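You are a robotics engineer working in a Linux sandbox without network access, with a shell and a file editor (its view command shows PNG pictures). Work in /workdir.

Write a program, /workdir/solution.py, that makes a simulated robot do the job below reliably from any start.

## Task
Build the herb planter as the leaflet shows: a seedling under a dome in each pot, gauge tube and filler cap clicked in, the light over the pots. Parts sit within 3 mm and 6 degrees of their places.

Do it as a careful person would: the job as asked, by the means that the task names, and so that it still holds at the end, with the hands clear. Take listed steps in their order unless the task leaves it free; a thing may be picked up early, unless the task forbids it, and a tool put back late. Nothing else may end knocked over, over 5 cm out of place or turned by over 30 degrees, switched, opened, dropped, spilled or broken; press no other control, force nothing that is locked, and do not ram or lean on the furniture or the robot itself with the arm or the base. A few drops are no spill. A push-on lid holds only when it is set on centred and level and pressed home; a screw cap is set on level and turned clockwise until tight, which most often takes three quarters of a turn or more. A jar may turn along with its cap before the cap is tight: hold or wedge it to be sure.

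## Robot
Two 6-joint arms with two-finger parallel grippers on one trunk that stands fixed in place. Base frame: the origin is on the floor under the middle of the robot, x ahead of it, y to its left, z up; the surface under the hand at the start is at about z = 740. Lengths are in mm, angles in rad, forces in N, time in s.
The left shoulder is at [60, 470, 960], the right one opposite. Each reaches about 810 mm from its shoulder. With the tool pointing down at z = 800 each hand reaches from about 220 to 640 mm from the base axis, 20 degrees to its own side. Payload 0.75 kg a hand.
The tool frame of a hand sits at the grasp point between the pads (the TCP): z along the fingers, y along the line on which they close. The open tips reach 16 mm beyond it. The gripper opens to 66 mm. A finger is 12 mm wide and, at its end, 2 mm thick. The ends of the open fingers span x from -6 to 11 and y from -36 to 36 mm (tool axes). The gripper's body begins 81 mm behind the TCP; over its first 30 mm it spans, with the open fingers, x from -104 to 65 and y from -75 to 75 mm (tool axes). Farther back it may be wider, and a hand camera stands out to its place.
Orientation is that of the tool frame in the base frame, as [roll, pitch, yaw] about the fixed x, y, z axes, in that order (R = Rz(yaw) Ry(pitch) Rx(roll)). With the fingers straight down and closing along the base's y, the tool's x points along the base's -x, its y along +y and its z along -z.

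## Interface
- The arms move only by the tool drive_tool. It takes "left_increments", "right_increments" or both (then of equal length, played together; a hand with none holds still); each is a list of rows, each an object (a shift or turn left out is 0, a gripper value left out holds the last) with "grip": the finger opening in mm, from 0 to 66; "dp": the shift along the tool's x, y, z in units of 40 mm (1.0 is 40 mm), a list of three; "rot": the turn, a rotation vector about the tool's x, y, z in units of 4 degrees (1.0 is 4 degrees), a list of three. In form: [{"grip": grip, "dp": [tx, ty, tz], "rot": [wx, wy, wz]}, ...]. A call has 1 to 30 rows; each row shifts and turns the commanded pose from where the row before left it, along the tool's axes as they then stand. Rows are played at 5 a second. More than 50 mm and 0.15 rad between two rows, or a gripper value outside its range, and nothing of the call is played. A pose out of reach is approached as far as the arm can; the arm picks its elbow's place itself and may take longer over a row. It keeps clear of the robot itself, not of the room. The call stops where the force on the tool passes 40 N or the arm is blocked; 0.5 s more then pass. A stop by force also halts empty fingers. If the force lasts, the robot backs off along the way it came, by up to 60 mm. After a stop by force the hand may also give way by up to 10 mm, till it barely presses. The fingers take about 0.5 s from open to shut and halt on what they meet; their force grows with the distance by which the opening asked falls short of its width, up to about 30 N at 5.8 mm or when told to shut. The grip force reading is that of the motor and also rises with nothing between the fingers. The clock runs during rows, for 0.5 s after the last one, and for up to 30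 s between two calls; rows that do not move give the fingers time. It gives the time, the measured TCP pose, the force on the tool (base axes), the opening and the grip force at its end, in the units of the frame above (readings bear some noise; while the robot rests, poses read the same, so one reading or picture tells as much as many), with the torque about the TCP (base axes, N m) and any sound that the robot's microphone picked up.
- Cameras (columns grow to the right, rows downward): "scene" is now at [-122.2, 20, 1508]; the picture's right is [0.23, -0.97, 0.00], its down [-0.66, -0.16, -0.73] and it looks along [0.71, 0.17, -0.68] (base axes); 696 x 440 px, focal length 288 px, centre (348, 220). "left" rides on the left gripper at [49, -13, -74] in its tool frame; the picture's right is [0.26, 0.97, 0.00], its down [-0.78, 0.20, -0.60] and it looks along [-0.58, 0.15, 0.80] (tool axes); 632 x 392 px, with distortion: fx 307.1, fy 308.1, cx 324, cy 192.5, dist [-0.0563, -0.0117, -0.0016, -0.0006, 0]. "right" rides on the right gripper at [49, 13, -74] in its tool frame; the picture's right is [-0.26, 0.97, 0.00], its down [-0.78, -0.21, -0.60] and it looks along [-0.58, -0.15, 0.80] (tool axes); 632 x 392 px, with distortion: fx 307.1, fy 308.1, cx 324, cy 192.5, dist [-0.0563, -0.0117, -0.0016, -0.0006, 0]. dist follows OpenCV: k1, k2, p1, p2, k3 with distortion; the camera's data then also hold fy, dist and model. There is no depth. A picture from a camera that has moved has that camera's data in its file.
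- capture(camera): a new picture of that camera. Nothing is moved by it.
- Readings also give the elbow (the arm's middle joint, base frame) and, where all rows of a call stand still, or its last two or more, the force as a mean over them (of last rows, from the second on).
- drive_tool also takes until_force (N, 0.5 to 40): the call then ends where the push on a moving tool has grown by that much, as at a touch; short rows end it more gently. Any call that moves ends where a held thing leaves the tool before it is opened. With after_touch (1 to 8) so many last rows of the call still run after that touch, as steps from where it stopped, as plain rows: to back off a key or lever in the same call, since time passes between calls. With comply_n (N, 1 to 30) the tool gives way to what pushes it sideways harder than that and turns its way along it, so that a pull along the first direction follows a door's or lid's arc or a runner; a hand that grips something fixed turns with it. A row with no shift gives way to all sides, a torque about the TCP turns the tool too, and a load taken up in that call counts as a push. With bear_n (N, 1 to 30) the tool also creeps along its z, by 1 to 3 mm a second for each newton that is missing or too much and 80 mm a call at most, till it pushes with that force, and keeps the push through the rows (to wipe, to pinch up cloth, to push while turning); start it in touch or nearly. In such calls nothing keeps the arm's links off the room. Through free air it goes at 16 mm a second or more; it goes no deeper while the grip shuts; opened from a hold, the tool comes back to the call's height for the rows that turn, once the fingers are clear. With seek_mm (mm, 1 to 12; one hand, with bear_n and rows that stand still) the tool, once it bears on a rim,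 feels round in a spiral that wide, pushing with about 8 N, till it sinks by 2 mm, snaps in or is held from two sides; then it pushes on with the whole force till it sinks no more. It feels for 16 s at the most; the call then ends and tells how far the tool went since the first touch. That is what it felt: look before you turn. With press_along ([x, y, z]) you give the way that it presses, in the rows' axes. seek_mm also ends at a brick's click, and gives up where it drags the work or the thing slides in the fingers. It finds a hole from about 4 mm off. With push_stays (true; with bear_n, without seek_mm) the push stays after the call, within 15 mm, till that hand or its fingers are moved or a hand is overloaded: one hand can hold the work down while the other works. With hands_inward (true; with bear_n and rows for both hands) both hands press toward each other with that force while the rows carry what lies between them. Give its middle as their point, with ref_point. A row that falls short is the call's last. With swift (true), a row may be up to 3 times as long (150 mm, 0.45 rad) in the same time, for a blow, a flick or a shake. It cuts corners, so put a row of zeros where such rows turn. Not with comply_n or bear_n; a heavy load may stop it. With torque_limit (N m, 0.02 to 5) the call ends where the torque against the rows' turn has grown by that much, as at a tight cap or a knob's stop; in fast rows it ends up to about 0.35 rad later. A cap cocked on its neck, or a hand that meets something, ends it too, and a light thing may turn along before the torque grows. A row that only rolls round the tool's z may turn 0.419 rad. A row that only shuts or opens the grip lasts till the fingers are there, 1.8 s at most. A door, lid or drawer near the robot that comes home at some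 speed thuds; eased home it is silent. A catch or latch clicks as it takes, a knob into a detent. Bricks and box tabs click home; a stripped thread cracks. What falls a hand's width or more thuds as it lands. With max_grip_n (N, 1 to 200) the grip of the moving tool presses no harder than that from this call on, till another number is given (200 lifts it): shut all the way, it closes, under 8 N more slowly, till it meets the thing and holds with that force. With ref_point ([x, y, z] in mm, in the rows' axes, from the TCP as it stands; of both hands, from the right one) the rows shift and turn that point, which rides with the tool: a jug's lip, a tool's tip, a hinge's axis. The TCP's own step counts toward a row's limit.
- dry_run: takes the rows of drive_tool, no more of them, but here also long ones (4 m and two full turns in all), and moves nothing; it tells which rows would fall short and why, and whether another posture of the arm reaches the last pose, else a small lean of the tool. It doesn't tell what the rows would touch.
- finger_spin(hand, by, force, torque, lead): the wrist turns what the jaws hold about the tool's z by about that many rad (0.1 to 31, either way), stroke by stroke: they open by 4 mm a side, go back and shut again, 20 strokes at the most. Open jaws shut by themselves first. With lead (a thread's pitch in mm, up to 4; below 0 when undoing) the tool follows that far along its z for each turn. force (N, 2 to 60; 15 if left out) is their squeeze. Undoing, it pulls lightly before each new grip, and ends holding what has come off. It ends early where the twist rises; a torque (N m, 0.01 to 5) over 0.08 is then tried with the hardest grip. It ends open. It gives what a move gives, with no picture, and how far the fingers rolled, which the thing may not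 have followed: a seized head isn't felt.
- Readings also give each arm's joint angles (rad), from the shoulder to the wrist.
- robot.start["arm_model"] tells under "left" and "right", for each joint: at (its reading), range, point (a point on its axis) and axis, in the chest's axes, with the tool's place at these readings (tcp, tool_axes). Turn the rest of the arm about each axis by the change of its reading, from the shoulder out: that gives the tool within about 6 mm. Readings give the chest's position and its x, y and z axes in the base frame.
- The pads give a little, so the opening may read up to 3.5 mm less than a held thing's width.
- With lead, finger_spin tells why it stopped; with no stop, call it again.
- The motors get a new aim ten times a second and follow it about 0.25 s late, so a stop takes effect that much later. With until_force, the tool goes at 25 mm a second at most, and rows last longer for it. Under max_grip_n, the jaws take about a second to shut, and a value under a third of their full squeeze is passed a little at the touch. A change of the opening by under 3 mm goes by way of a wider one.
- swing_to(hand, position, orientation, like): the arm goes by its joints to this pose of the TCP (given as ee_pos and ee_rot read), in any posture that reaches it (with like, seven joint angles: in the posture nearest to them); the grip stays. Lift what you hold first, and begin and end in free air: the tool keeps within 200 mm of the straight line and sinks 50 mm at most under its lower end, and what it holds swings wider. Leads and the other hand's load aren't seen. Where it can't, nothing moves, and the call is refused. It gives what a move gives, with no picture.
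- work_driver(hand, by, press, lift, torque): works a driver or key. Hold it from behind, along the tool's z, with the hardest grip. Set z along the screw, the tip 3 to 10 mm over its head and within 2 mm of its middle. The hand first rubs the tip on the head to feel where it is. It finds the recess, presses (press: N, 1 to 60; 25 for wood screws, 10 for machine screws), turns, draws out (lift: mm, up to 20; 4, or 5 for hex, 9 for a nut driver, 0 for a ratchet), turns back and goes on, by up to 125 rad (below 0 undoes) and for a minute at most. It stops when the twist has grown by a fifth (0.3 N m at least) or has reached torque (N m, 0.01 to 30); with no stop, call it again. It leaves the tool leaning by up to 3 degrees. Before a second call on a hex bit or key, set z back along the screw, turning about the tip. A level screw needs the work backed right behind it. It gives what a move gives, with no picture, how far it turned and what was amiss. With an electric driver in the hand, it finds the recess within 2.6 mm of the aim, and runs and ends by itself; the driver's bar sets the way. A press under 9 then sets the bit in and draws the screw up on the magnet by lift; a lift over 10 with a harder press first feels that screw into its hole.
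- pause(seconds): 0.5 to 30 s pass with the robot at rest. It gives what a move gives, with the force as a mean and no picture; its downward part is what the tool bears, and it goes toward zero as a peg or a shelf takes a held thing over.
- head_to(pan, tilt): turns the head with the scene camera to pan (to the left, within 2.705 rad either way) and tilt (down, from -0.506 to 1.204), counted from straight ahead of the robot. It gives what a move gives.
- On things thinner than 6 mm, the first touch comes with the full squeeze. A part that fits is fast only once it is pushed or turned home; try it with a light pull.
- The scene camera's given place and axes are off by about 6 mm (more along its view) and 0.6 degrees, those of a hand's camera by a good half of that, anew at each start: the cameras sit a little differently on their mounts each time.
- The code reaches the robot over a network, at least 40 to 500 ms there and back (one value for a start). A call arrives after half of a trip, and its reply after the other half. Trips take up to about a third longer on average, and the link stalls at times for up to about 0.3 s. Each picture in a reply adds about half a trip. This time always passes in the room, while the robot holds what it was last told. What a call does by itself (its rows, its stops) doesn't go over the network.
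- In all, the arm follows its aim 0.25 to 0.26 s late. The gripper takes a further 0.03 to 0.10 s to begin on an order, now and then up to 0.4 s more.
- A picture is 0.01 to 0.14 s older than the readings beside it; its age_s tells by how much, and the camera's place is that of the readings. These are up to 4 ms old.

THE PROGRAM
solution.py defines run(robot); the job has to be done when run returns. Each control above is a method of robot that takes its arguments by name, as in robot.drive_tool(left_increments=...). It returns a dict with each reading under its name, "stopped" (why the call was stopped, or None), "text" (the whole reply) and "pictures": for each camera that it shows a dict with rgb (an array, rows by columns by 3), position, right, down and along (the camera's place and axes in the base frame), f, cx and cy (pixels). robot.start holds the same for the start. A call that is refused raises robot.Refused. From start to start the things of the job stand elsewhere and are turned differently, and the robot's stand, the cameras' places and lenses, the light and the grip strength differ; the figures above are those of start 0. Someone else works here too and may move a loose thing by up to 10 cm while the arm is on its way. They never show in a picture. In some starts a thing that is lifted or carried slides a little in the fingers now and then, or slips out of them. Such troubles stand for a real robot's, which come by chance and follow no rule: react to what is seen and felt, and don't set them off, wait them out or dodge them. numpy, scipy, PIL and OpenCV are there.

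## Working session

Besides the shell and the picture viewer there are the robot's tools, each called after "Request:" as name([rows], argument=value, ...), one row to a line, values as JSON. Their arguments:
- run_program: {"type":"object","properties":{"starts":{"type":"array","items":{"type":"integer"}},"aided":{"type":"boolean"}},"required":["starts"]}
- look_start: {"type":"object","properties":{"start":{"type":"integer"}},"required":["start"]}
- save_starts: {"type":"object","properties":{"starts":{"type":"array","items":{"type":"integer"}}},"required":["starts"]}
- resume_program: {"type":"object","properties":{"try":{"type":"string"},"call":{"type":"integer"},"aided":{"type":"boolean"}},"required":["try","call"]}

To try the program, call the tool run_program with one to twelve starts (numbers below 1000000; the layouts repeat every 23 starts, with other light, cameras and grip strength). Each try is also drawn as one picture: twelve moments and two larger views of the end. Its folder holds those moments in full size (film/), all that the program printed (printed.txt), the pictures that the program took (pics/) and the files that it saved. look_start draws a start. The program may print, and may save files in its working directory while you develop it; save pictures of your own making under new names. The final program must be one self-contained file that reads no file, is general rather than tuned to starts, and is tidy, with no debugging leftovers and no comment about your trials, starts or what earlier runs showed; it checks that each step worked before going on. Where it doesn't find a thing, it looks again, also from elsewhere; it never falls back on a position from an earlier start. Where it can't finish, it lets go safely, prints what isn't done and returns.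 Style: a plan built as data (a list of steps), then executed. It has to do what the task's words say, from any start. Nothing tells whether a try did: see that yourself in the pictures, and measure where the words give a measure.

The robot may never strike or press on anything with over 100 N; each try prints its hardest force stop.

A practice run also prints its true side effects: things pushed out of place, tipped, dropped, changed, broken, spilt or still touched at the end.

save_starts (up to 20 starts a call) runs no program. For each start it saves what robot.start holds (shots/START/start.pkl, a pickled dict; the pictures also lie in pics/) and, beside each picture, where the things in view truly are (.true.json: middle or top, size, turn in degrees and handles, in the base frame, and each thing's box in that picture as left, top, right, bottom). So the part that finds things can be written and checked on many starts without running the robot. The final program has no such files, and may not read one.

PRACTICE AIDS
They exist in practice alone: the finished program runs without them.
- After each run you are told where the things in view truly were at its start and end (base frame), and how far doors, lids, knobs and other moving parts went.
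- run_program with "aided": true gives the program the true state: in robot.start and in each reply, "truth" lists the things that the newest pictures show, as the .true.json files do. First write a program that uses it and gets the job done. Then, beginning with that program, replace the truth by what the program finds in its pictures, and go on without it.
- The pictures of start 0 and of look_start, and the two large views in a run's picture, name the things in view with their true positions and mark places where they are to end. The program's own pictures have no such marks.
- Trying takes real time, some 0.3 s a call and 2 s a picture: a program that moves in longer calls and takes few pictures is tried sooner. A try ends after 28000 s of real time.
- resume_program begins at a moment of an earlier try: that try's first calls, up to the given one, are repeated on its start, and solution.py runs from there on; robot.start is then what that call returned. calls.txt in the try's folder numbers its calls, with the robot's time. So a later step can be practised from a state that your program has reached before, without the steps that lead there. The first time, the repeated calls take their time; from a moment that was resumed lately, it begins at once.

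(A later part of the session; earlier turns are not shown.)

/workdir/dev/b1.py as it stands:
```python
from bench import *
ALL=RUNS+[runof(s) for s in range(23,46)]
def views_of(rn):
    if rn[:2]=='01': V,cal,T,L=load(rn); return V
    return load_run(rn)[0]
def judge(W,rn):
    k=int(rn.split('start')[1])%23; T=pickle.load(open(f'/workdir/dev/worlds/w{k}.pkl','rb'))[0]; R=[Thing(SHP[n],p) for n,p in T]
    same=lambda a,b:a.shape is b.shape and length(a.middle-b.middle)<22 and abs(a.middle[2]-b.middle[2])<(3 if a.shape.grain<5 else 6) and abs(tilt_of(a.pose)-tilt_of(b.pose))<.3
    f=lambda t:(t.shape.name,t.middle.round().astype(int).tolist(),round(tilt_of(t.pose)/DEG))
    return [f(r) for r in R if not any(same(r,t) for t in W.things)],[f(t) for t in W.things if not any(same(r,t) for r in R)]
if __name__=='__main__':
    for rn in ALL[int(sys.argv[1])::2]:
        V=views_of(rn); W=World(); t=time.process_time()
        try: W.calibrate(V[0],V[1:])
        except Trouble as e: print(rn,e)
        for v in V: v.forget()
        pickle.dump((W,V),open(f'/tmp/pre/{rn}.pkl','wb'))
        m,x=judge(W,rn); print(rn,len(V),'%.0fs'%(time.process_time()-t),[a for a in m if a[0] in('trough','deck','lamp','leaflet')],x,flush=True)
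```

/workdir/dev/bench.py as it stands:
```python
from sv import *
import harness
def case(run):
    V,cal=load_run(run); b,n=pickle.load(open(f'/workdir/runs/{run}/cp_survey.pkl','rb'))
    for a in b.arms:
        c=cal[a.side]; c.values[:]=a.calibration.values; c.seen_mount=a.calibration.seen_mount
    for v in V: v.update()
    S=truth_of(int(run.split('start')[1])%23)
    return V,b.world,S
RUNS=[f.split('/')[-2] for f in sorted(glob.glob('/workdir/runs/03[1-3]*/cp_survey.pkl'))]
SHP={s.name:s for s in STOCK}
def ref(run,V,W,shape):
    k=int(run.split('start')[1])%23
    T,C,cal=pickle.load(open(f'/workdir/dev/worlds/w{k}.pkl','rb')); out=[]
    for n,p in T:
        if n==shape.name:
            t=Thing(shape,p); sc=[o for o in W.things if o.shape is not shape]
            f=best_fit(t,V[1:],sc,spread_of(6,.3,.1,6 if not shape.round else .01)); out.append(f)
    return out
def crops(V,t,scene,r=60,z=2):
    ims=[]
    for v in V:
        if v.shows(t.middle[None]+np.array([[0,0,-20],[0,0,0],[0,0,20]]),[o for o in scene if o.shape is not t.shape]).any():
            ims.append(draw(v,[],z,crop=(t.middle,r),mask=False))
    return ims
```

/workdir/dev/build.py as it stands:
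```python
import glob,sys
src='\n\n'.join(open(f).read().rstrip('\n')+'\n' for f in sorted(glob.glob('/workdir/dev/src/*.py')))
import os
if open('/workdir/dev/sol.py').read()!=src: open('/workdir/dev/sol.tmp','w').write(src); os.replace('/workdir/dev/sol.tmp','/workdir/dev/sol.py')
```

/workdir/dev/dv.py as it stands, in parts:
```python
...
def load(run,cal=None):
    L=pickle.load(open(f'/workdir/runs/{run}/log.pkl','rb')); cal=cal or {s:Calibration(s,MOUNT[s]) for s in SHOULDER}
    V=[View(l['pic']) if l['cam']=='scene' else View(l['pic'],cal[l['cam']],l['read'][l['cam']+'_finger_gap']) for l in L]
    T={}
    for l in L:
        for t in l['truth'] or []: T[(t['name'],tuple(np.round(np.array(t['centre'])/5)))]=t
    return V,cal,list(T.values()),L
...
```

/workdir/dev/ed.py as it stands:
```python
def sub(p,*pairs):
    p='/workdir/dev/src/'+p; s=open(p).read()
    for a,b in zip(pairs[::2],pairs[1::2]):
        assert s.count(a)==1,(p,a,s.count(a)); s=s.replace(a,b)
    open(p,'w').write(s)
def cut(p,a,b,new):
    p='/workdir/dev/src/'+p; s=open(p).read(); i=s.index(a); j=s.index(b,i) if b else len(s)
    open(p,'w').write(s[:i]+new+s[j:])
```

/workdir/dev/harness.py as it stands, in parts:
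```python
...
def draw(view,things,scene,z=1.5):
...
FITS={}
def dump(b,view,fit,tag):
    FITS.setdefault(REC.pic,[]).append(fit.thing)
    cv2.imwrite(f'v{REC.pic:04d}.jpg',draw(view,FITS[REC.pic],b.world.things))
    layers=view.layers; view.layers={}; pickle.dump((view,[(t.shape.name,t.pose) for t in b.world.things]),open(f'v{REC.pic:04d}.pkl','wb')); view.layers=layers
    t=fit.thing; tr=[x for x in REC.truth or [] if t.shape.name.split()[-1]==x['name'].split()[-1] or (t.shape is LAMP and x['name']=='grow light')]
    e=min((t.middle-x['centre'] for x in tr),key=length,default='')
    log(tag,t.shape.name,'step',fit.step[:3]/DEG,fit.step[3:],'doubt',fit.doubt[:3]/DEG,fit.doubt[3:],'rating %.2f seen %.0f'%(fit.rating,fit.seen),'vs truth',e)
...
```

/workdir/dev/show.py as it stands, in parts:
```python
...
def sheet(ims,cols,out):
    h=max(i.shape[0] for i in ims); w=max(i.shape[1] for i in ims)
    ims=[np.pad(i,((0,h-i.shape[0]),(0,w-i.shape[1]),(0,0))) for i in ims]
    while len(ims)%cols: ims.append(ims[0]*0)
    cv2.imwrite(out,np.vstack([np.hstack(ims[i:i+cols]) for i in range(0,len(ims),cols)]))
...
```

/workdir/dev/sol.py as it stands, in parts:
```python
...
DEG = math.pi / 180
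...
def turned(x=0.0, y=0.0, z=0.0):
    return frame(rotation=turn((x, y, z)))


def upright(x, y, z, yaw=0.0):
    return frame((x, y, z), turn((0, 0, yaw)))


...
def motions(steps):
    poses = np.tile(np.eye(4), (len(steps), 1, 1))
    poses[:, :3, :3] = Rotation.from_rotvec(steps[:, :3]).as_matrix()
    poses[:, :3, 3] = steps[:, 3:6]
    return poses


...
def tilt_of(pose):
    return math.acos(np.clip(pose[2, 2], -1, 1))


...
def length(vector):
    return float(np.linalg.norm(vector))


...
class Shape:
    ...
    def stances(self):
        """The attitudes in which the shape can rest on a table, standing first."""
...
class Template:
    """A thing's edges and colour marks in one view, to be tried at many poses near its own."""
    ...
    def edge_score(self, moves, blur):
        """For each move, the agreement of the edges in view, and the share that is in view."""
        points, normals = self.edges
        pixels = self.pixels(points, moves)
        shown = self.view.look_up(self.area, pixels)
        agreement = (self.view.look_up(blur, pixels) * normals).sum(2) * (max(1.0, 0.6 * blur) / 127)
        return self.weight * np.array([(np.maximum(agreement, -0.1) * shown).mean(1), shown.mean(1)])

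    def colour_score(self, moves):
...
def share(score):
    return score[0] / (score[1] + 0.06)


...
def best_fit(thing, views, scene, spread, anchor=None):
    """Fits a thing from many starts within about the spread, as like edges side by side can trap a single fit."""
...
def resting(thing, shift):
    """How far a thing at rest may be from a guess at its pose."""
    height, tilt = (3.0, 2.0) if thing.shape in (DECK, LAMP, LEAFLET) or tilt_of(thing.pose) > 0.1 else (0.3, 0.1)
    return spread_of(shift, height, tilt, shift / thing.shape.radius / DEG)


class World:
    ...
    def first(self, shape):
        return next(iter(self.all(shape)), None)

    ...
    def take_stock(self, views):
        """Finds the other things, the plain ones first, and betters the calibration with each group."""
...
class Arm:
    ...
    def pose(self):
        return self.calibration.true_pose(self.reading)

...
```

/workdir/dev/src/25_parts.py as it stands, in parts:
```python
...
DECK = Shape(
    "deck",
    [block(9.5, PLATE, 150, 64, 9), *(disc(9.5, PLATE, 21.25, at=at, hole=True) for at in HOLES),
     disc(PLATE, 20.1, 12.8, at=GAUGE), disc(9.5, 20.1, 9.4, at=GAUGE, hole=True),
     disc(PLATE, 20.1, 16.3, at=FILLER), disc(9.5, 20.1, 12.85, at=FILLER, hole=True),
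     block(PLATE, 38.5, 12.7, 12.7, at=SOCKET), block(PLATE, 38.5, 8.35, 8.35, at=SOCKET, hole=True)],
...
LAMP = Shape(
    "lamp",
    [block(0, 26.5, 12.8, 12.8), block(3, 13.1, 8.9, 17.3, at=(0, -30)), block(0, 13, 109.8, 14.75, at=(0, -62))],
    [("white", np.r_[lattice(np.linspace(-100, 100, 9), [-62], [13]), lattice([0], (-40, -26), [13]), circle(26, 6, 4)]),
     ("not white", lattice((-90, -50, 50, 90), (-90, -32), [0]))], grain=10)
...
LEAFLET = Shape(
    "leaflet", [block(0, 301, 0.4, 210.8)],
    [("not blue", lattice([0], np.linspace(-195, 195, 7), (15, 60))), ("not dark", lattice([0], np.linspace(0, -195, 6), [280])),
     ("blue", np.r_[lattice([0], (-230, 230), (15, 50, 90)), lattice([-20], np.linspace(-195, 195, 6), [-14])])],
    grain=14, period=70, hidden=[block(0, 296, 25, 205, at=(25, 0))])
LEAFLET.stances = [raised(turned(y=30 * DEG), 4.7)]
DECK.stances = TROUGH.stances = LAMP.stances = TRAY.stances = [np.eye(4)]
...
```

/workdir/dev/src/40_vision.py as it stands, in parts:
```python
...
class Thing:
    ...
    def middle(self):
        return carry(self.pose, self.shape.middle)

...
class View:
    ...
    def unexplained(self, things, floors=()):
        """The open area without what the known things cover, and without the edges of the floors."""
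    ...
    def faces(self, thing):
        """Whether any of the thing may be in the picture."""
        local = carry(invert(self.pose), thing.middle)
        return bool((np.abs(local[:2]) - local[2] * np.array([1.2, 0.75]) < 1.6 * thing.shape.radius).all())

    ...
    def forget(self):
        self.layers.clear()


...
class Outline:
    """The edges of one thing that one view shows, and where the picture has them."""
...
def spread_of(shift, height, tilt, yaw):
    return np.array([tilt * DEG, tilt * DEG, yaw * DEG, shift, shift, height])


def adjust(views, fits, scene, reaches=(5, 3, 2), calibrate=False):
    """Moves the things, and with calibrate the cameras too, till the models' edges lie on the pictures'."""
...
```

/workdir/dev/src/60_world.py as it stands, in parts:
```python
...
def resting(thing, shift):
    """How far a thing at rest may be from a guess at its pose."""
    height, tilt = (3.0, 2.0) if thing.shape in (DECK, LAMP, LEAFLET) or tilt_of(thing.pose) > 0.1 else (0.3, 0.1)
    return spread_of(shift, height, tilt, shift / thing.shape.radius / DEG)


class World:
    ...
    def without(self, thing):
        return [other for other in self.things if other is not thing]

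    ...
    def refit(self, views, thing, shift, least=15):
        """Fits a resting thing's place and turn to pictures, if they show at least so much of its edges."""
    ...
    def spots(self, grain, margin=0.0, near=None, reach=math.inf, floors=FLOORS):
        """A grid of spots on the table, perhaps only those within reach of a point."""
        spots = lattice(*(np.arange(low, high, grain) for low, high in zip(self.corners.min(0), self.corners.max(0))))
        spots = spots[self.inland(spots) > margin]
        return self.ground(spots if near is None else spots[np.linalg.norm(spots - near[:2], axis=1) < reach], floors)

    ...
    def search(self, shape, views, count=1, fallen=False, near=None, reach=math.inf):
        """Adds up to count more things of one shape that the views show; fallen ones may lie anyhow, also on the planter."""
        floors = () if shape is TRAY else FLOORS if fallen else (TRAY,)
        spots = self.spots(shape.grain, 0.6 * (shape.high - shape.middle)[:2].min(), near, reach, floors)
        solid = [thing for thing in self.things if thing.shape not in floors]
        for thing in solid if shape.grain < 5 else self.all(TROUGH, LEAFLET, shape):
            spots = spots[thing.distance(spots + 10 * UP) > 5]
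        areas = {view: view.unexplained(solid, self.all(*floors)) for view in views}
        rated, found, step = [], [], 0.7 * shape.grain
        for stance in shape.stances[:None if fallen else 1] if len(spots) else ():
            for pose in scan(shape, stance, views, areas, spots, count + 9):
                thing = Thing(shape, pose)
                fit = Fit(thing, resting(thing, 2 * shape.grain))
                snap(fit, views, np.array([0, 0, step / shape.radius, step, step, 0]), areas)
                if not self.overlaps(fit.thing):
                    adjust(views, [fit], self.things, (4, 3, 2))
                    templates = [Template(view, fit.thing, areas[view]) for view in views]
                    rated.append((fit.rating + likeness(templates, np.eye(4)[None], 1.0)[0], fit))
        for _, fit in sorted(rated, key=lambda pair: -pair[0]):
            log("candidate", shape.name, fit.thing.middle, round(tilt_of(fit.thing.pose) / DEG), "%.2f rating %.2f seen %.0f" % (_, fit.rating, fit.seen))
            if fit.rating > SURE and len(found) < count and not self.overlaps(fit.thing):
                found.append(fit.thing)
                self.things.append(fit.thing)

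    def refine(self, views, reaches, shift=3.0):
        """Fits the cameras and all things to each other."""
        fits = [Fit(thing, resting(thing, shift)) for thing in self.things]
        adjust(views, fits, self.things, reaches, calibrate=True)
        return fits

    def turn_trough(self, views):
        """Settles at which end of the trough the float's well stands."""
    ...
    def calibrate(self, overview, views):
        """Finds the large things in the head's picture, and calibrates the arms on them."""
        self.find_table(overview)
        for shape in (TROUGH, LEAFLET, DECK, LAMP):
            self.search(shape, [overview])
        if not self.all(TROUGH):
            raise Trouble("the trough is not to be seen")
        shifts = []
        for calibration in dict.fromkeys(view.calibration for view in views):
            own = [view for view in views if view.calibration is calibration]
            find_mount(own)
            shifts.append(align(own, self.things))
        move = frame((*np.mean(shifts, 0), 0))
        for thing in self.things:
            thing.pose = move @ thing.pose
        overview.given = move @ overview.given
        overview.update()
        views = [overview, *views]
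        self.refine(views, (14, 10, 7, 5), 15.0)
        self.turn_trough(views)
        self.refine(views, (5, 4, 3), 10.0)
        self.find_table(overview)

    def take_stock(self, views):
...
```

```bash
cd /workdir/dev; cat > b2.py <<'E'
from b1 import *
runs=ALL[int(sys.argv[1])::2] if sys.argv[1].isdigit() and len(sys.argv[1])==1 else sys.argv[1:]
for rn in runs:
    W,V=pickle.load(open(f'/tmp/pre/{rn}.pkl','rb')); t=time.process_time()
    fl=open(f'/tmp/pre/{rn}.log','w'); sol.log=lambda *a:print(*a,file=fl)
    try: W.take_stock(V)
    except Trouble as e: print(rn,e)
    print(rn,'%.0fs'%(time.process_time()-t),*judge(W,rn),flush=True); fl.close()
    for v in V: v.forget()
    pickle.dump((W,V),open(f'/tmp/pre/{rn}.post','wb'))
E
python - <<'E'
from b1 import *
for rn in ('033_start66','033_start67','033_start65'):
    W,V=pickle.load(open(f'/tmp/pre/{rn}.pkl','rb')); t=W.first(LEAFLET); t0=time.process_time()
    f=Fit(t,resting(t,3)); adjust(V,[f],W.things,(2,)); print(t.middle,f.rating,f.seen)
    f=best_fit(t,V,W.things,spread_of(15,10,2,2)); print('  ',t.middle,f.rating,f.seen,time.process_time()-t0)
    if rn=='033_start66': sheet([draw(v,[t]) for v in V if v.faces(t) and len(Outline(v,t,W.things).points)>40][:4],2,'/tmp/v.png')
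E
```

```text
[753.4 102.8 853. ] 0.7811645673267085 1568.86250488019
   [750.7 102.7 855.3] 0.8266570876951118 1559.9474698756915 4.098347
[752.6  11.7 861.6] 1.146390273635477 1579.1720022423685
   [752.6  11.7 861.6] 1.1463902034233773 1579.1607200219162 2.374874269
[791.6 122.6 863. ] 1.1231739200475828 1389.5144731579312
   [791.6 122.6 863. ] 1.1238600110929868 1389.5090604161871 2.363352011
```

View /tmp/v.png

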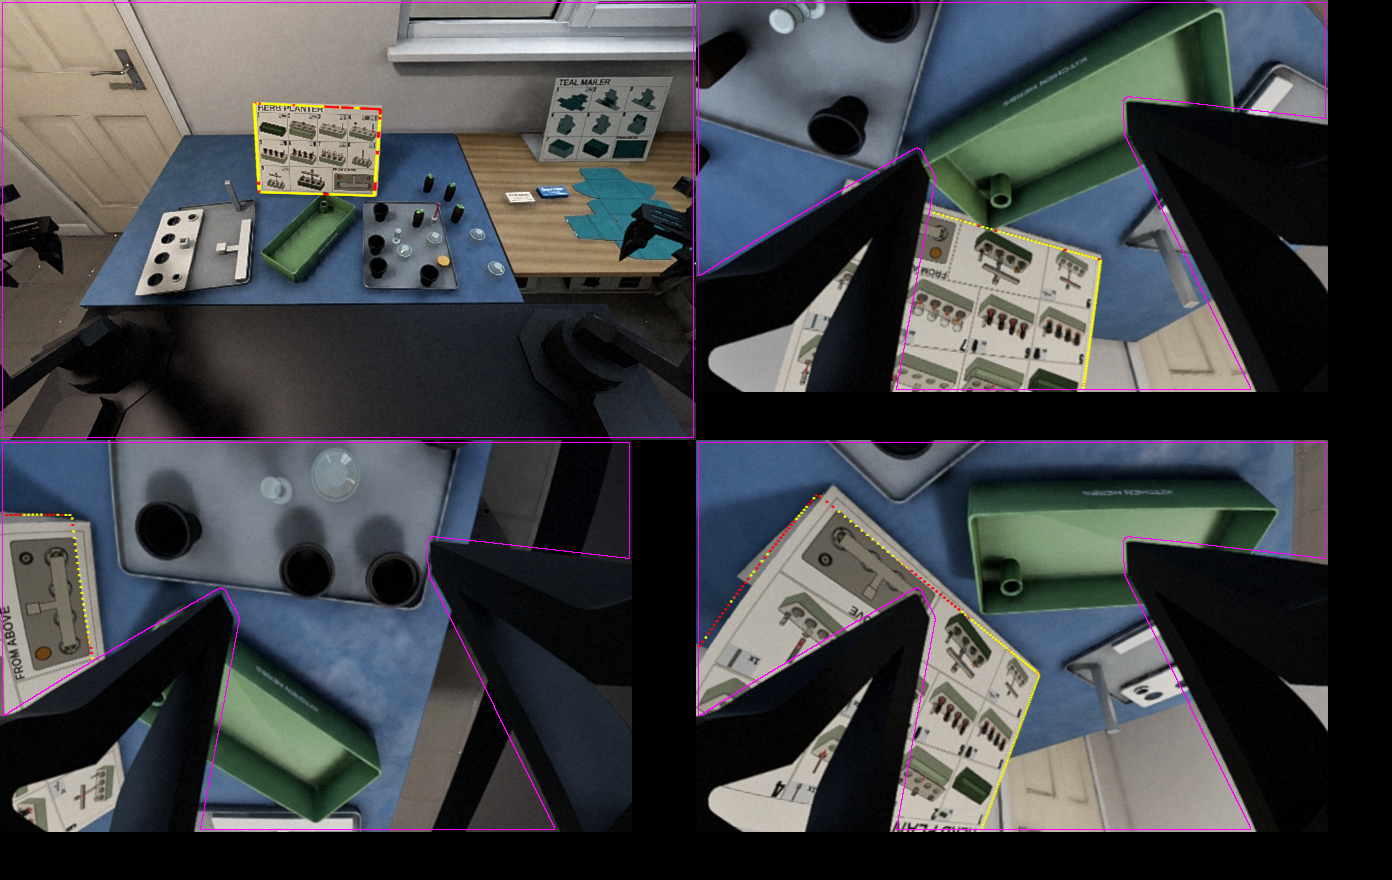

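```bash
cd /workdir/dev; python - <<'E'
from b1 import *
R=[]
for rn in ALL:
    W,V=pickle.load(open(f'/tmp/pre/{rn}.pkl','rb')); t=W.first(LEAFLET); f=Fit(t,resting(t,3)); p=t.pose; adjust(V,[f],W.things,(2,))
    R.append([p[2,3],tilt_of(p)/DEG,np.arcsin(p[2,1])/DEG,f.rating]+[x for s in (DECK,LAMP) for x in (W.first(s).pose[2,3],tilt_of(W.first(s).pose)/DEG)])
R=np.array(R); print(np.percentile(R,[0,5,25,50,75,95,100],axis=0).round(2))
E
```

```text
[[738.1  29.7  -0.3   0.7 740.4   0.1 742.3   0. ]
 [744.1  30.1  -0.3   1.1 741.8   0.1 743.1   0.1]
 [744.3  30.2  -0.1   1.1 742.5   0.2 743.6   0.2]
 [744.6  30.4  -0.    1.1 743.2   0.2 744.    0.3]
 [745.   30.5   0.    1.1 744.1   0.3 744.4   0.4]
 [745.5  30.6   0.2   1.1 745.    2.9 744.7   0.6]
 [746.9  32.    3.2   1.1 745.3   3.9 745.1   1.2]]
```

```bash
cd /workdir/dev; python - <<'E'
from ed import *
sub('25_parts.py','turned(y=30 * DEG), 4.7)','turned(y=30.3 * DEG), 4.6)')
sub('60_world.py','''if thing.shape in (DECK, LAMP, LEAFLET) or tilt_of(thing.pose) > 0.1 else''','''if thing.shape in (DECK, LAMP) or (thing.shape.grain < 5 and tilt_of(thing.pose) > 0.1) else''',
'''        self.turn_trough(views)
''','''        self.turn_trough(views)
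        for thing in self.things:
            self.refit(views, thing, 15.0)
''')
E
python build.py; cat > /tmp/both.sh <<'E'
cd /workdir/dev; python b1.py $1 > /tmp/b1_$1.txt 2>&1; python b2.py $1 > /tmp/b2_$1.txt 2>&1
E
bash /tmp/both.sh 0 & bash /tmp/both.sh 1 & sleep 570; cat /tmp/b1_?.txt | sort | grep -v '\[\] \[\]'; cat /tmp/b2_?.txt
```

```text
                      ~~~~^^^^^^^^^^^^^^^^^^^^^^^^^
                      ~~~~^^^^^^^^^^^^^^^^^^^^^^^^^
                    ^^^^^^^
                    ^^^^^^^
                 ~~~~~^^^^^^^^^^
                 ~~~~~^^^^^^^^^^
                ~~^^^^^^
                ~~^^^^^^
         ~~~~~~~~~~~^^^^^^^^^^^^
         ~~~~~~~~~~~^^^^^^^^^^^^
    FITS.setdefault(REC.pic,[]).append(fit.thing)
    FITS.setdefault(REC.pic,[]).append(fit.thing)
    b=B(); b.world=w; dump(b,views[-1],fit,'refit')
    b=B(); b.world=w; dump(b,views[-1],fit,'refit')
    r=f(*a,**k); after(r,*a,**k); return r
    r=f(*a,**k); after(r,*a,**k); return r
    self.refit(views, thing, 15.0)
    self.refit(views, thing, 15.0)
    try: W.calibrate(V[0],V[1:])
    try: W.calibrate(V[0],V[1:])
    try: return f0(w,*a)
    try: return f0(w,*a)
    ~~~~~~~~~~^^^^^^^^^^^^^^^^^^^^
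    ~~~~~~~~~~^^^^^^^^^^^^^^^^^^^^
  File "/workdir/dev/b1.py", line 14, in <module>
  File "/workdir/dev/b1.py", line 14, in <module>
  File "/workdir/dev/harness.py", line 139, in g
  File "/workdir/dev/harness.py", line 139, in g
  File "/workdir/dev/harness.py", line 53, in dump
  File "/workdir/dev/harness.py", line 53, in dump
  File "/workdir/dev/harness.py", line 62, in g
  File "/workdir/dev/harness.py", line 62, in g
  File "/workdir/dev/harness.py", line 66, in _refit
  File "/workdir/dev/harness.py", line 66, in _refit
  File "/workdir/dev/sol.py", line 1095, in calibrate
  File "/workdir/dev/sol.py", line 1095, in calibrate
AttributeError: 'NoneType' object has no attribute 'pic'
AttributeError: 'NoneType' object has no attribute 'pic'
Traceback (most recent call last):
Traceback (most recent call last):
031_start1 33s [] []
031_start3 33s [] []
031_start5 33s [] []
032_start1 36s [] []
032_start11 33s [] []
032_start13 33s [] []
032_start4 32s [] []
032_start6 33s [] []
032_start8 35s [] []
033_start46 33s [] []
033_start55 34s [] []
033_start61 31s [] []
033_start63 31s [] []
033_start65 76s [('gauge tube', [561, -396, 750], 94)] [('gauge tube', [560, -427, 750], 93)]
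033_start67 31s [('leaflet', [761, 7, 855], 31)] [('leaflet', [752, 12, 862], 30)]
031_start2 32s [] []
031_start4 32s [] []
031_start6 32s [] []
032_start10 33s [] []
032_start12 33s [] []
032_start3 34s [] []
032_start5 33s [] []
032_start7 34s [] []
032_start9 37s [] []
033_start48 34s [] []
033_start60 34s [] []
033_start62 54s [] []
033_start64 32s [] []
```

```bash
cd /workdir/dev; sed -i "s/^def dump(b,view,fit,tag):/def dump(b,view,fit,tag):\n    if not REC: return/" harness.py; grep "gauge tube" /tmp/pre/033_start65.log | cut -c1-120 | awk 'NR<=3||(NR>10&&NR<20)'; cat > t62.py <<'E'
from b1 import *
import collections
best=collections.defaultdict(list); worst=collections.defaultdict(list)
import re
for rn in ALL:
    if not os.path.exists(f'/tmp/pre/{rn}.post'): continue
    k=int(rn.split('start')[1])%23; T=pickle.load(open(f'/workdir/dev/worlds/w{k}.pkl','rb'))[0]; R=[Thing(SHP[n],p) for n,p in T]
    top={}
    for l in open(f'/tmp/pre/{rn}.log'):
        m=re.match(r'candidate (.*) \[(.*)\] (\d+) (\S+) rating (\S+) seen (\S+)',l)
        if not m: continue
        name=m[1]; p=np.array(m[2].split(),float); sc,r=float(m[4]),float(m[5])
        d=[(length(t.middle-p),i) for i,t in enumerate(R) if t.shape.name==name]
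        if min(d)[0]<14: top.setdefault((name,min(d)[1]),(r,sc,rn,m[6]))
        elif min(d)[0]>40: worst[name].append((r,sc,rn,p.round().tolist(),m[3],m[6]))
    for (name,_),v in top.items(): best[name].append(v)
for name in best: print(name,'\n  weakest true',sorted(best[name])[:3],'\n  strongest false',sorted(worst[name])[-3:])
E
sleep 420; cat /tmp/b2_?.txt | grep -v '\[\] \[\]'; cat /tmp/b2_?.txt | wc -l; python t62.py
```

```text
candidate gauge tube [ 326.9 -129.   773.8] 0 1.64 rating 0.54 seen 526
candidate gauge tube [ 495.5 -249.3  773.8] 0 1.57 rating 0.45 seen 426
candidate gauge tube [393.4 329.9 774.2] 0 1.52 rating 0.48 seen 262
candidate gauge tube [450.3 476.2 785. ] 178 1.67 rating 0.48 seen 409
candidate gauge tube [ 576.3 -361.9  773.8] 0 1.64 rating 0.56 seen 311
candidate gauge tube [450.5 480.1 785.6] 0 1.62 rating 0.45 seen 391
candidate gauge tube [589.3 469.2 785.6] 0 1.62 rating 0.46 seen 375
candidate gauge tube [ 327.2 -129.9  773.8] 0 1.62 rating 0.53 seen 524
candidate gauge tube [590.3 471.2 783.6] 179 1.60 rating 0.49 seen 368
candidate gauge tube [ 497.6 -249.8  773.8] 0 1.58 rating 0.44 seen 416
candidate gauge tube [ 330.8 -130.4  773.8] 178 1.56 rating 0.45 seen 510
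candidate gauge tube [ 574.9 -362.9  774.1] 180 1.53 rating 0.50 seen 331
033_start65 76s [('gauge tube', [561, -396, 750], 94)] [('gauge tube', [560, -427, 750], 93)]
033_start67 31s [('leaflet', [761, 7, 855], 31)] [('leaflet', [752, 12, 862], 30)]
033_start66 several parts are not to be seen
033_start66 220s [('leaflet', [735, 101, 862], 30), ('pot', [309, -82, 771], 0), ('seedling', [654, -285, 776], 0), ('seedling', [610, -350, 776], 0), ('dome', [371, -164, 766], 0)] [('leaflet', [753, 102, 853], 32)]
52
tray 
  weakest true [(0.92, 2.48, '033_start66', '3257'), (0.97, 2.62, '012_start36', '1775'), (0.97, 2.66, '012_start39', '1787')] 
  strongest false [(0.9, 2.08, '033_start46', [439.0, -343.0, 746.0], '0', '2531'), (0.9, 2.29, '033_start65', [452.0, 376.0, 746.0], '0', '2008'), (0.94, 2.35, '032_start11', [473.0, 421.0, 746.0], '0', '1527')]
pot 
  weakest true [(0.56, 1.83, '033_start66', '769'), (0.68, 2.03, '033_start66', '856'), (0.74, 2.1, '033_start66', '927')] 
  strongest false [(0.65, 1.6, '011_start24', [661.0, -8.0, 767.0], '0', '775'), (0.66, 1.58, '033_start66', [609.0, -347.0, 765.0], '179', '356'), (0.67, 1.55, '033_start66', [509.0, -348.0, 767.0], '180', '460')]
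seedling 
  weakest true [(0.57, 1.95, '012_start39', '177'), (0.58, 1.96, '033_start66', '193'), (0.6, 1.94, '033_start66', '161')] 
  strongest false [(0.48, 1.19, '033_start66', [520.0, 4.0, 780.0], '0', '200'), (0.48, 1.5, '033_start62', [360.0, 306.0, 775.0], '179', '88'), (0.51, 1.04, '012_start41', [645.0, -139.0, 776.0], '0', '248')]
filler cap 
  weakest true [(0.7, 2.49, '033_start60', '171'), (0.75, 2.49, '012_start37', '163'), (0.8, 2.33, '033_start66', '125')] 
  strongest false []
float 
  weakest true [(0.7, 2.0, '033_start66', '207'), (0.87, 2.41, '012_start40', '151'), (0.93, 2.48, '012_start45', '161')] 
  strongest false [(0.67, 1.89, '033_start66', [647.0, 144.0, 743.0], '96', '293'), (0.68, 2.09, '033_start66', [275.0, 341.0, 749.0], '93', '180'), (0.72, 2.0, '033_start66', [273.0, 352.0, 748.0], '93', '183')]
post 
  weakest true [(0.82, 2.34, '033_start66', '322'), (0.92, 2.41, '012_start39', '279'), (0.93, 2.52, '033_start55', '345')] 
  strongest false [(0.86, 2.12, '011_start34', [991.0, 656.0, 805.0], '0', '59'), (0.87, 2.16, '032_start11', [990.0, 656.0, 805.0], '0', '57'), (0.9, 2.18, '033_start62', [988.0, 702.0, 805.0], '0', '53')]
dome 
  weakest true [(0.63, 1.93, '033_start66', '405'), (0.67, 2.1, '033_start66', '254'), (0.68, 2.01, '033_start66', '339')] 
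  strongest false [(0.57, 1.91, '033_start66', [626.0, -69.0, 762.0], '133', '451'), (0.59, 1.8, '032_start9', [342.0, -343.0, 765.0], '0', '256'), (0.61, 1.9, '033_start66', [632.0, 26.0, 762.0], '133', '409')]
gauge tube 
  weakest true [(0.82, 2.16, '033_start66', '669'), (0.92, 2.38, '032_start3', '364'), (0.93, 2.36, '031_start3', '362')] 
  strongest false [(0.67, 1.87, '033_start66', [646.0, 47.0, 770.0], '0', '622'), (0.69, 1.08, '012_start39', [729.0, 370.0, 770.0], '0', '27'), (0.76, 1.85, '033_start65', [639.0, 346.0, 754.0], '95', '248')]
```

```bash
cd /workdir/dev; sleep 30; pkill -f b2.py; python b1.py 0 > /tmp/b1_0.txt 2>&1 & python b1.py 1 > /tmp/b1_1.txt 2>&1; wait; cat /tmp/b1_?.txt | sort | grep -v '\[\] \[\]'; head -3 /tmp/b1_0.txt
```

```text
Still running in the background as job /tmp/bash_jobs.1000/e31d860d2b06 (pid 13568).
```

```bash
cd /workdir/dev; cat > t63.py <<'E'
from b1 import *
for rn in ('033_start65','012_start42'):
    W,V=pickle.load(open(f'/tmp/pre/{rn}.post','rb')); W.things=[t for t in W.things if t.shape is not TUBE]
    f,=ref(rn,V,W,TUBE); t=f.thing
    f=best_fit(t,V[1:],W.things,spread_of(5,3,3,5)); print(t.middle,t.pose[:3,3],tilt_of(t.pose)/DEG,f.rating,f.seen, 'stances',[(round(tilt_of(s)/DEG,1),s[2,3].round(1)) for s in TUBE.stances])
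    solid=[o for o in W.things if o.shape not in FLOORS]; areas={v:v.unexplained(solid,W.all(*FLOORS)) for v in V}
    yaw=math.atan2(t.pose[1,2],t.pose[0,2]); p=upright(*t.middle[:2],TABLE,yaw)@TUBE.stances[1]; print(Thing(TUBE,p).middle)
    for flip in (0,math.pi):
        tt=Thing(TUBE,upright(*t.middle[:2],TABLE,yaw+flip)@TUBE.stances[1]); tps=[Template(v,tt,areas[v],most=36) for v in V if v.faces(tt)]
        d=np.arange(-33,34,3.); mv=motions(np.c_[np.zeros((len(d),3)),d[:,None]*(math.cos(yaw),math.sin(yaw),0)])
        print(np.round(100*share(sum(x.colour_score(mv) for x in tps))).astype(int)); print(np.round(100*share(sum(x.edge_score(mv,1.0) for x in tps))).astype(int))
    if rn=='033_start65': sheet([draw(v,[t],4,scene=W.things,crop=(t.middle,50)) for v in V if v.faces(t) and len(Outline(v,t,W.things).points)>20][:6],3,'/tmp/v.png')
E
python t63.py
```

```text
[ 562.5 -398.1  749.7] [ 563.5 -368.6  751. ] 92.39898944501783 0.8664582317819459 310.74320001729694 stances [(0.0, np.float64(0.0)), (94.0, np.float64(12.6)), (180.0, np.float64(59.2))]
[ 562.5 -398.1  750.5]
[11 19 96 97 97 91 90 93 93 95 97 97 88 54 49 46 49 55 86 97 99 99 96]
[16  8 10 18 11 12 18 18 12 14 16 20 20 28 27 23 24 31 26 18 20 29 20]
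[20  6  2 13 62 95 98 91 85 85 86 86 90 88 83 57 50 47 49 50 82 84 82]
[27 23 14 16 19 11 11 14 16 13 15 17 13 15 21 21 17 17 19 19 18 21 18]
[ 562.8 -395.9  750. ] [ 563.5 -366.3  751.5] 92.9970467015657 0.8566320467075682 292.6379328954689 stances [(0.0, np.float64(0.0)), (94.0, np.float64(12.6)), (180.0, np.float64(59.2))]
[ 562.8 -395.9  750.5]
[ 3 15 95 97 97 90 90 94 95 96 96 97 86 45 42 41 48 57 86 98 99 99 96]
[16 12 13 19 12 12 15 15 12 16 16 18 19 31 28 26 22 28 25 19 20 28 19]
[22  0  0 15 56 96 97 89 84 88 92 87 87 84 83 58 47 49 47 49 82 83 82]
[28 25 18 14 17 11 13 17 17 14 17 18 13 18 24 23 17 18 20 19 17 22 20]
```

View /tmp/v.png

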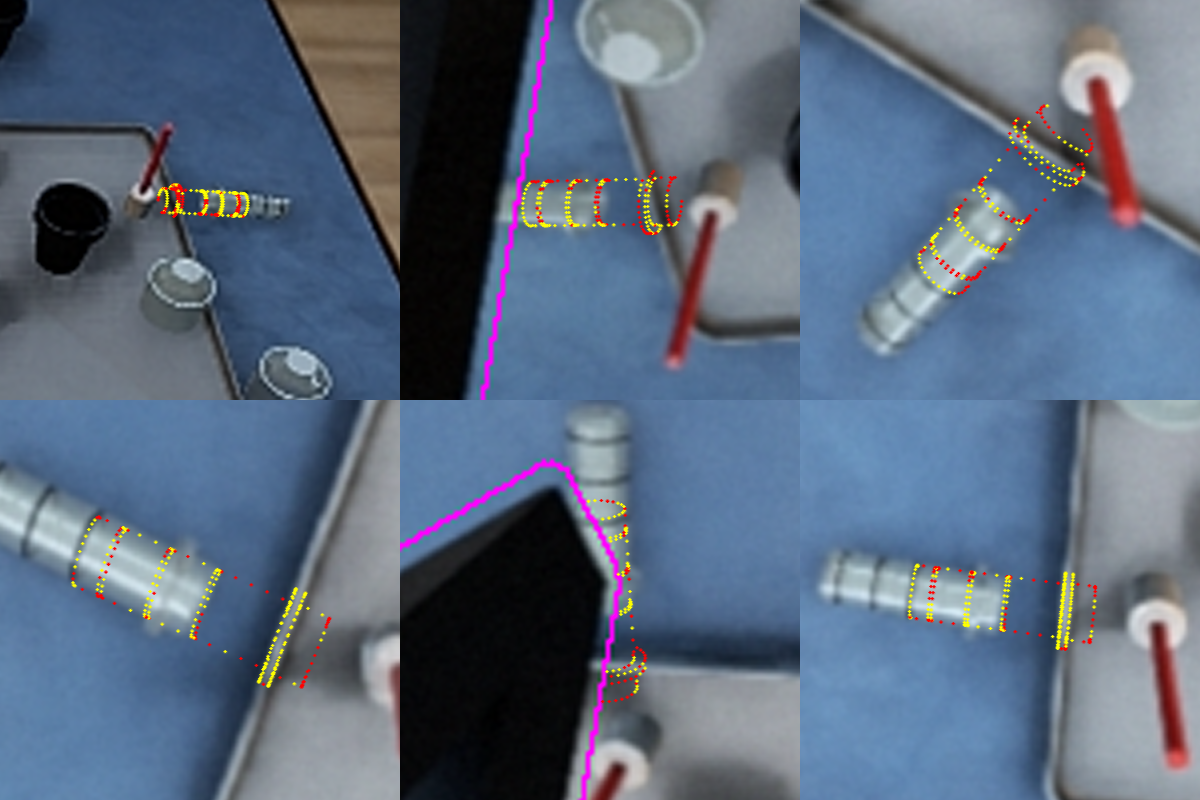

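```bash
cd /workdir/dev; sleep 200; cat /tmp/b1_?.txt | wc -l; cat /tmp/b1_?.txt | sort | grep -v '\[\] \[\]'; head -3 /tmp/b1_0.txt
```

```text
53
012_start35 19 18s [('leaflet', [734, -6, 861], 30)] [('leaflet', [1100, -483, 862], 30)]
012_start44 19 20s [('leaflet', [761, 7, 855], 31)] [('leaflet', [753, 10, 862], 30)]
033_start55 19 19s [('leaflet', [779, 55, 861], 31)] []
033_start67 19 19s [('leaflet', [761, 7, 855], 31)] [('leaflet', [753, 12, 862], 30)]
031_start1 19 21s [] []
031_start3 19 25s [] []
031_start5 19 19s [] []
```

```bash
cd /workdir/dev; python - <<'E'
from ed import *
sub('60_world.py','''if thing.shape in (DECK, LAMP) or (thing.shape.grain < 5 and tilt_of(thing.pose) > 0.1) else''','''if thing.shape in (DECK, LAMP, LEAFLET) or tilt_of(thing.pose) > 0.1 else''',
'''        for thing in self.things:
            self.refit(views, thing, 15.0)
        self.refine(views, (5, 4, 3), 10.0)
''','''        self.things = self.without(self.first(LEAFLET))
        self.refine(views, (5, 4, 3), 10.0)
        self.search(LEAFLET, views)
        self.refine(views, (5, 4, 3), 10.0)
''',
'''        solid = [thing for thing in self.things if thing.shape not in floors]
''','''        spots = spots[(np.linalg.norm(spots[:, None] - list(SHOULDER.values()), axis=2) < 870).any(1)]
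        solid = [thing for thing in self.things if thing.shape not in floors]
''')
E
python - <<'E'
from b1 import *
m={}
for rn in ALL:
    W,V=pickle.load(open(f'/tmp/pre/{rn}.post' if os.path.exists(f'/tmp/pre/{rn}.post') else f'/tmp/pre/{rn}.pkl','rb'))
    for t in W.things:
        d=min(length(t.pose[:3,3]-s) for s in SHOULDER.values()); m[t.shape.name]=max(m.get(t.shape.name,0),round(d))
print(m)
for k,rn,sh in ((19,'033_start65',TUBE),(21,'033_start67',LEAFLET)):
    f=f'worlds/w{k}.pkl'; T,C,cal=pickle.load(open(f,'rb')); W,V=pickle.load(open(f'/tmp/pre/{rn}.post','rb'))
    pickle.dump(([(n,W.first(sh).pose if n==sh.name else p) for n,p in T],C,cal),open(f,'wb'))
E
```

```text
{'trough': 714, 'leaflet': 825, 'deck': 581, 'lamp': 507, 'tray': 557, 'pot': 776, 'seedling': 786, 'filler cap': 735, 'float': 580, 'post': 662, 'dome': 771, 'gauge tube': 723}
```

```bash
cd /workdir/dev; sed -i 's/axis=2) < 870)/axis=2) < 930)/' src/60_world.py; python build.py; (nohup bash /tmp/both.sh 0 >/dev/null 2>&1 &) ; (nohup bash /tmp/both.sh 1 >/dev/null 2>&1 &) ; awk '/route.*deck/,/CHECKPOINT deck/' /workdir/runs/033_start66/trace.txt | grep -E "route|refit|load|touched|pressed|rested|TROUBLE|verdict" | cut -c1-190 | tr -s ' ' | head -60; for d in /workdir/runs/03[23]*; do echo -n "$(basename $d): "; awk '/route.*deck True/,/CHECKPOINT deck/' $d/trace.txt | grep -E "touched" | tr -s ' ' | tr -d '\n' | sed 's/touched//g' | cut -c1-150; echo; done
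```

```text
 route 0.5 deck True left tilt 0 q [-0.06, 0.36, 2.13, 0.01, 0.65, 0.08] [0.91, 0.65, 1.38, -0.0, 1.11, -2.24]
 refit deck step [ 0. 0. -0.1] [-0.8 0.3 0. ] doubt [0.1 0.1 0.1] [0.1 0.1 0.3] rating 0.99 seen 283 vs truth 
 refit deck step [0. 0. 0.1] [0.1 0.1 0. ] doubt [0.1 0.1 0.1] [0.1 0.1 0.2] rating 0.99 seen 389 vs truth 
 load deck step [0.4 0.2 0. ] [-0.6 -0.2 0.1] doubt [0.2 0.1 0.1] [0.1 0.1 0.2] rating 0.95 seen 310 vs truth 
 refit trough step [0. 0. 0.6] [-0.3 -2.3 0. ] doubt [0.1 0.1 0.1] [0.2 0.4 0.4] rating 0.87 seen 130 vs truth 
 load deck step [0.4 0.2 0. ] [-0.6 -0.2 0.1] doubt [0.2 0.1 0.1] [0.1 0.1 0.2] rating 0.94 seen 310 vs truth 
 refit trough step [0. 0. 0.] [0. 0. 0.] doubt [0.1 0.1 0.3] [0.7 0.2 0.3] rating 0.60 seen 39 vs truth 
 touched [-0. -2.4 7.1]
 pressed 3.7026130475008907 [-0.3 -1.1 7.1]
 rested [-0.4 -0.7 7.3]
 load deck step [-0.1 0.2 0. ] [-0.6 -0.3 0. ] doubt [0.2 0.1 0.1] [0.1 0.1 0.2] rating 0.93 seen 312 vs truth 
 refit trough step [0. 0. 0.] [0. 0. 0.] doubt [0.1 0.1 0.3] [1. 0.2 0.4] rating 0.59 seen 33 vs truth 
 touched [ 0.6 -2. 7.4]
 pressed 3.7071112695845607 [ 0. -1.2 7.2]
 rested [-0.5 0.2 7.3]
 load deck step [-0.7 0.3 0. ] [-0.6 -0.3 -0. ] doubt [0.2 0.1 0.1] [0.1 0.1 0.2] rating 0.91 seen 310 vs truth 
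 refit trough step [0. 0. 0.] [0. 0. 0.] doubt [0.1 0.1 0.3] [0.8 0.2 0.3] rating 0.67 seen 27 vs truth 
 touched [ 0.9 -2. 7.5]
 pressed 3.7147248103149 [ 0.6 -1.3 7.4]
 rested [-1.1 0.4 7.5]
 load deck step [-0.9 0.2 0. ] [-0.6 -0.4 -0. ] doubt [0.2 0.1 0.1] [0.1 0.1 0.2] rating 0.92 seen 311 vs truth 
 refit trough step [0. 0. 0.] [0. 0. 0.] doubt [0.1 0.1 0.3] [1. 0.2 0.3] rating 0.66 seen 33 vs truth 
 touched [ 0.6 -3.1 7.7]
 pressed 3.7146463028489816 [ 0.5 -2.9 7.3]
 rested [ 0. -2.3 7.3]
 load deck step [-1.2 0. -0. ] [-0.6 -0.4 -0.1] doubt [0.2 0.1 0.1] [0.1 0.1 0.2] rating 0.92 seen 310 vs truth 
 refit trough step [0. 0. 0.] [0. 0. 0.] doubt [0.1 0.1 0.3] [0.8 0.2 0.3] rating 0.59 seen 29 vs truth 
 touched [-0.2 -2.1 7.6]
 pressed 3.719253219387354 [-0.8 -1.3 7.4]
 rested [-1.1 -0.9 7.7]
 load deck step [-1.4 0.1 -0. ] [-0.6 -0.4 -0.1] doubt [0.2 0.1 0.1] [0.1 0.1 0.2] rating 0.93 seen 311 vs truth 
 refit trough step [0. 0. 0.] [0. 0. 0.] doubt [0.1 0.1 0.3] [0.8 0.2 0.3] rating 0.66 seen 29 vs truth 
 touched [ 0.1 -1.6 12.2]
 pressed 3.7207678710554744 [-1.2 -0. 10.8]
 rested [-2. 0.4 10.8]
 load deck step [-1. 0.1 0. ] [-0.4 -0.3 2.2] doubt [0.2 0.1 0.1] [0.1 0.1 0.2] rating 0.95 seen 311 vs truth 
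 refit trough step [0. 0. 0.] [0. 0. 0.] doubt [0.1 0.1 0.3] [0.7 0.2 0.3] rating 0.64 seen 32 vs truth 
 touched [ 0.6 -2. 7.2]
 pressed 3.611213312226779 [-0.6 -0.8 7.6]
 rested [-0.9 0.3 7.7]
 TROUBLE the deck does not go into its seat
 load deck step [-0.8 0.1 0.1] [-0.4 -0.3 2.1] doubt [0.2 0.1 0.1] [0.1 0.1 0.2] rating 0.99 seen 312 vs truth 
 route 0.5 deck True left tilt 0 q [-0.06, 0.35, 2.15, 0.01, 0.64, 0.08] [0.91, 0.66, 1.37, -0.0, 1.11, -2.23]
 refit deck step [0. 0. 0.1] [-0.1 -0.4 0. ] doubt [0.1 0.1 0.1] [0.2 0.1 0.3] rating 1.03 seen 357 vs truth 
 refit deck step [0. 0. 0.] [-0.1 0.3 0. ] doubt [0.1 0.1 0.1] [0.1 0.1 0.2] rating 1.01 seen 384 vs truth 
 load deck step [0.2 0.2 0. ] [-0.6 -0.2 0.2] doubt [0.2 0.1 0.1] [0.1 0.1 0.2] rating 0.98 seen 309 vs truth 
 refit trough step [ 0. 0. -0.7] [-0.5 2. 0. ] doubt [0.1 0.1 0.1] [0.2 0.4 0.4] rating 0.91 seen 132 vs truth 
 load deck step [0.2 0.1 0. ] [-0.6 -0.2 0.1] doubt [0.2 0.1 0.1] [0.1 0.1 0.2] rating 0.97 seen 309 vs truth 
 refit trough step [0. 0. 0.] [0. 0. 0.] doubt [0.1 0.1 0.3] [0.8 0.7 0.5] rating 0.48 seen 23 vs truth 
 touched [1.7 0.5 4.6]
 pressed 3.6967645248058694 [-0.3 2. 3.1]
 rested [-0.5 1.7 4.1]
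 refit trough step [0. 0. 1.] [ 2.4 -1. 0. ] doubt [0.1 0.1 0.2] [0.5 0.3 0.8] rating 0.96 seen 65 vs truth 
 verdict deck rating 1.06 True
032_start1:   [ 0.1 0.1 -0.4]

032_start10:   [ 1.2 -2.3 1.8]

032_start11:   [-0.6 0.2 0.7]

032_start12:   [ 0.7 -1.1 1.2]

032_start13:   [ 0.2 -0.6 -0.1]

032_start3:   [ 0.1 -1.8 2.6]

032_start4:   [ 0.3 -0.8 3. ]

032_start5:   [ 0.7 -1.5 4. ]

032_start6:   [-0.2 -1.5 1.7]

032_start7:   [2.2 0. 0.6]

032_start8:   [-0.5 -2.2 0.1]

032_start9: 
033_start46:   [-0.2 -1.6 0.3]

033_start48:   [ 1.2 -1.4 0.8]

033_start55:   [ 0.3 -0.8 -0.9]

033_start60:   [1. 0.4 1.4]

033_start61:   [ 0.7 -1.3 1.6]

033_start62:   [ 1.1 -0.8 0.3]

033_start63:   [ 0.1 -1.3 8.7]  [ 0.3 -1. 2.5]

033_start64:   [0.3 0.2 0.8]

033_start65:   [ 0.4 -0.4 2.7]

033_start66:   [-0. -2.4 7.1]  [ 0.6 -2. 7.4]  [ 0.9 -2. 7.5]  [ 0.6 -3.1 7.7]  [-0.2 -2.1 7.6]  [ 0.1 -1.6 12.2]  [ 0.6 -2. 7.2]  [1.7 0.5 4.6]

033_start67:   [ 0.3 -1. -0.7]

033_start68:   [ 0. -0.1 1.2]
```

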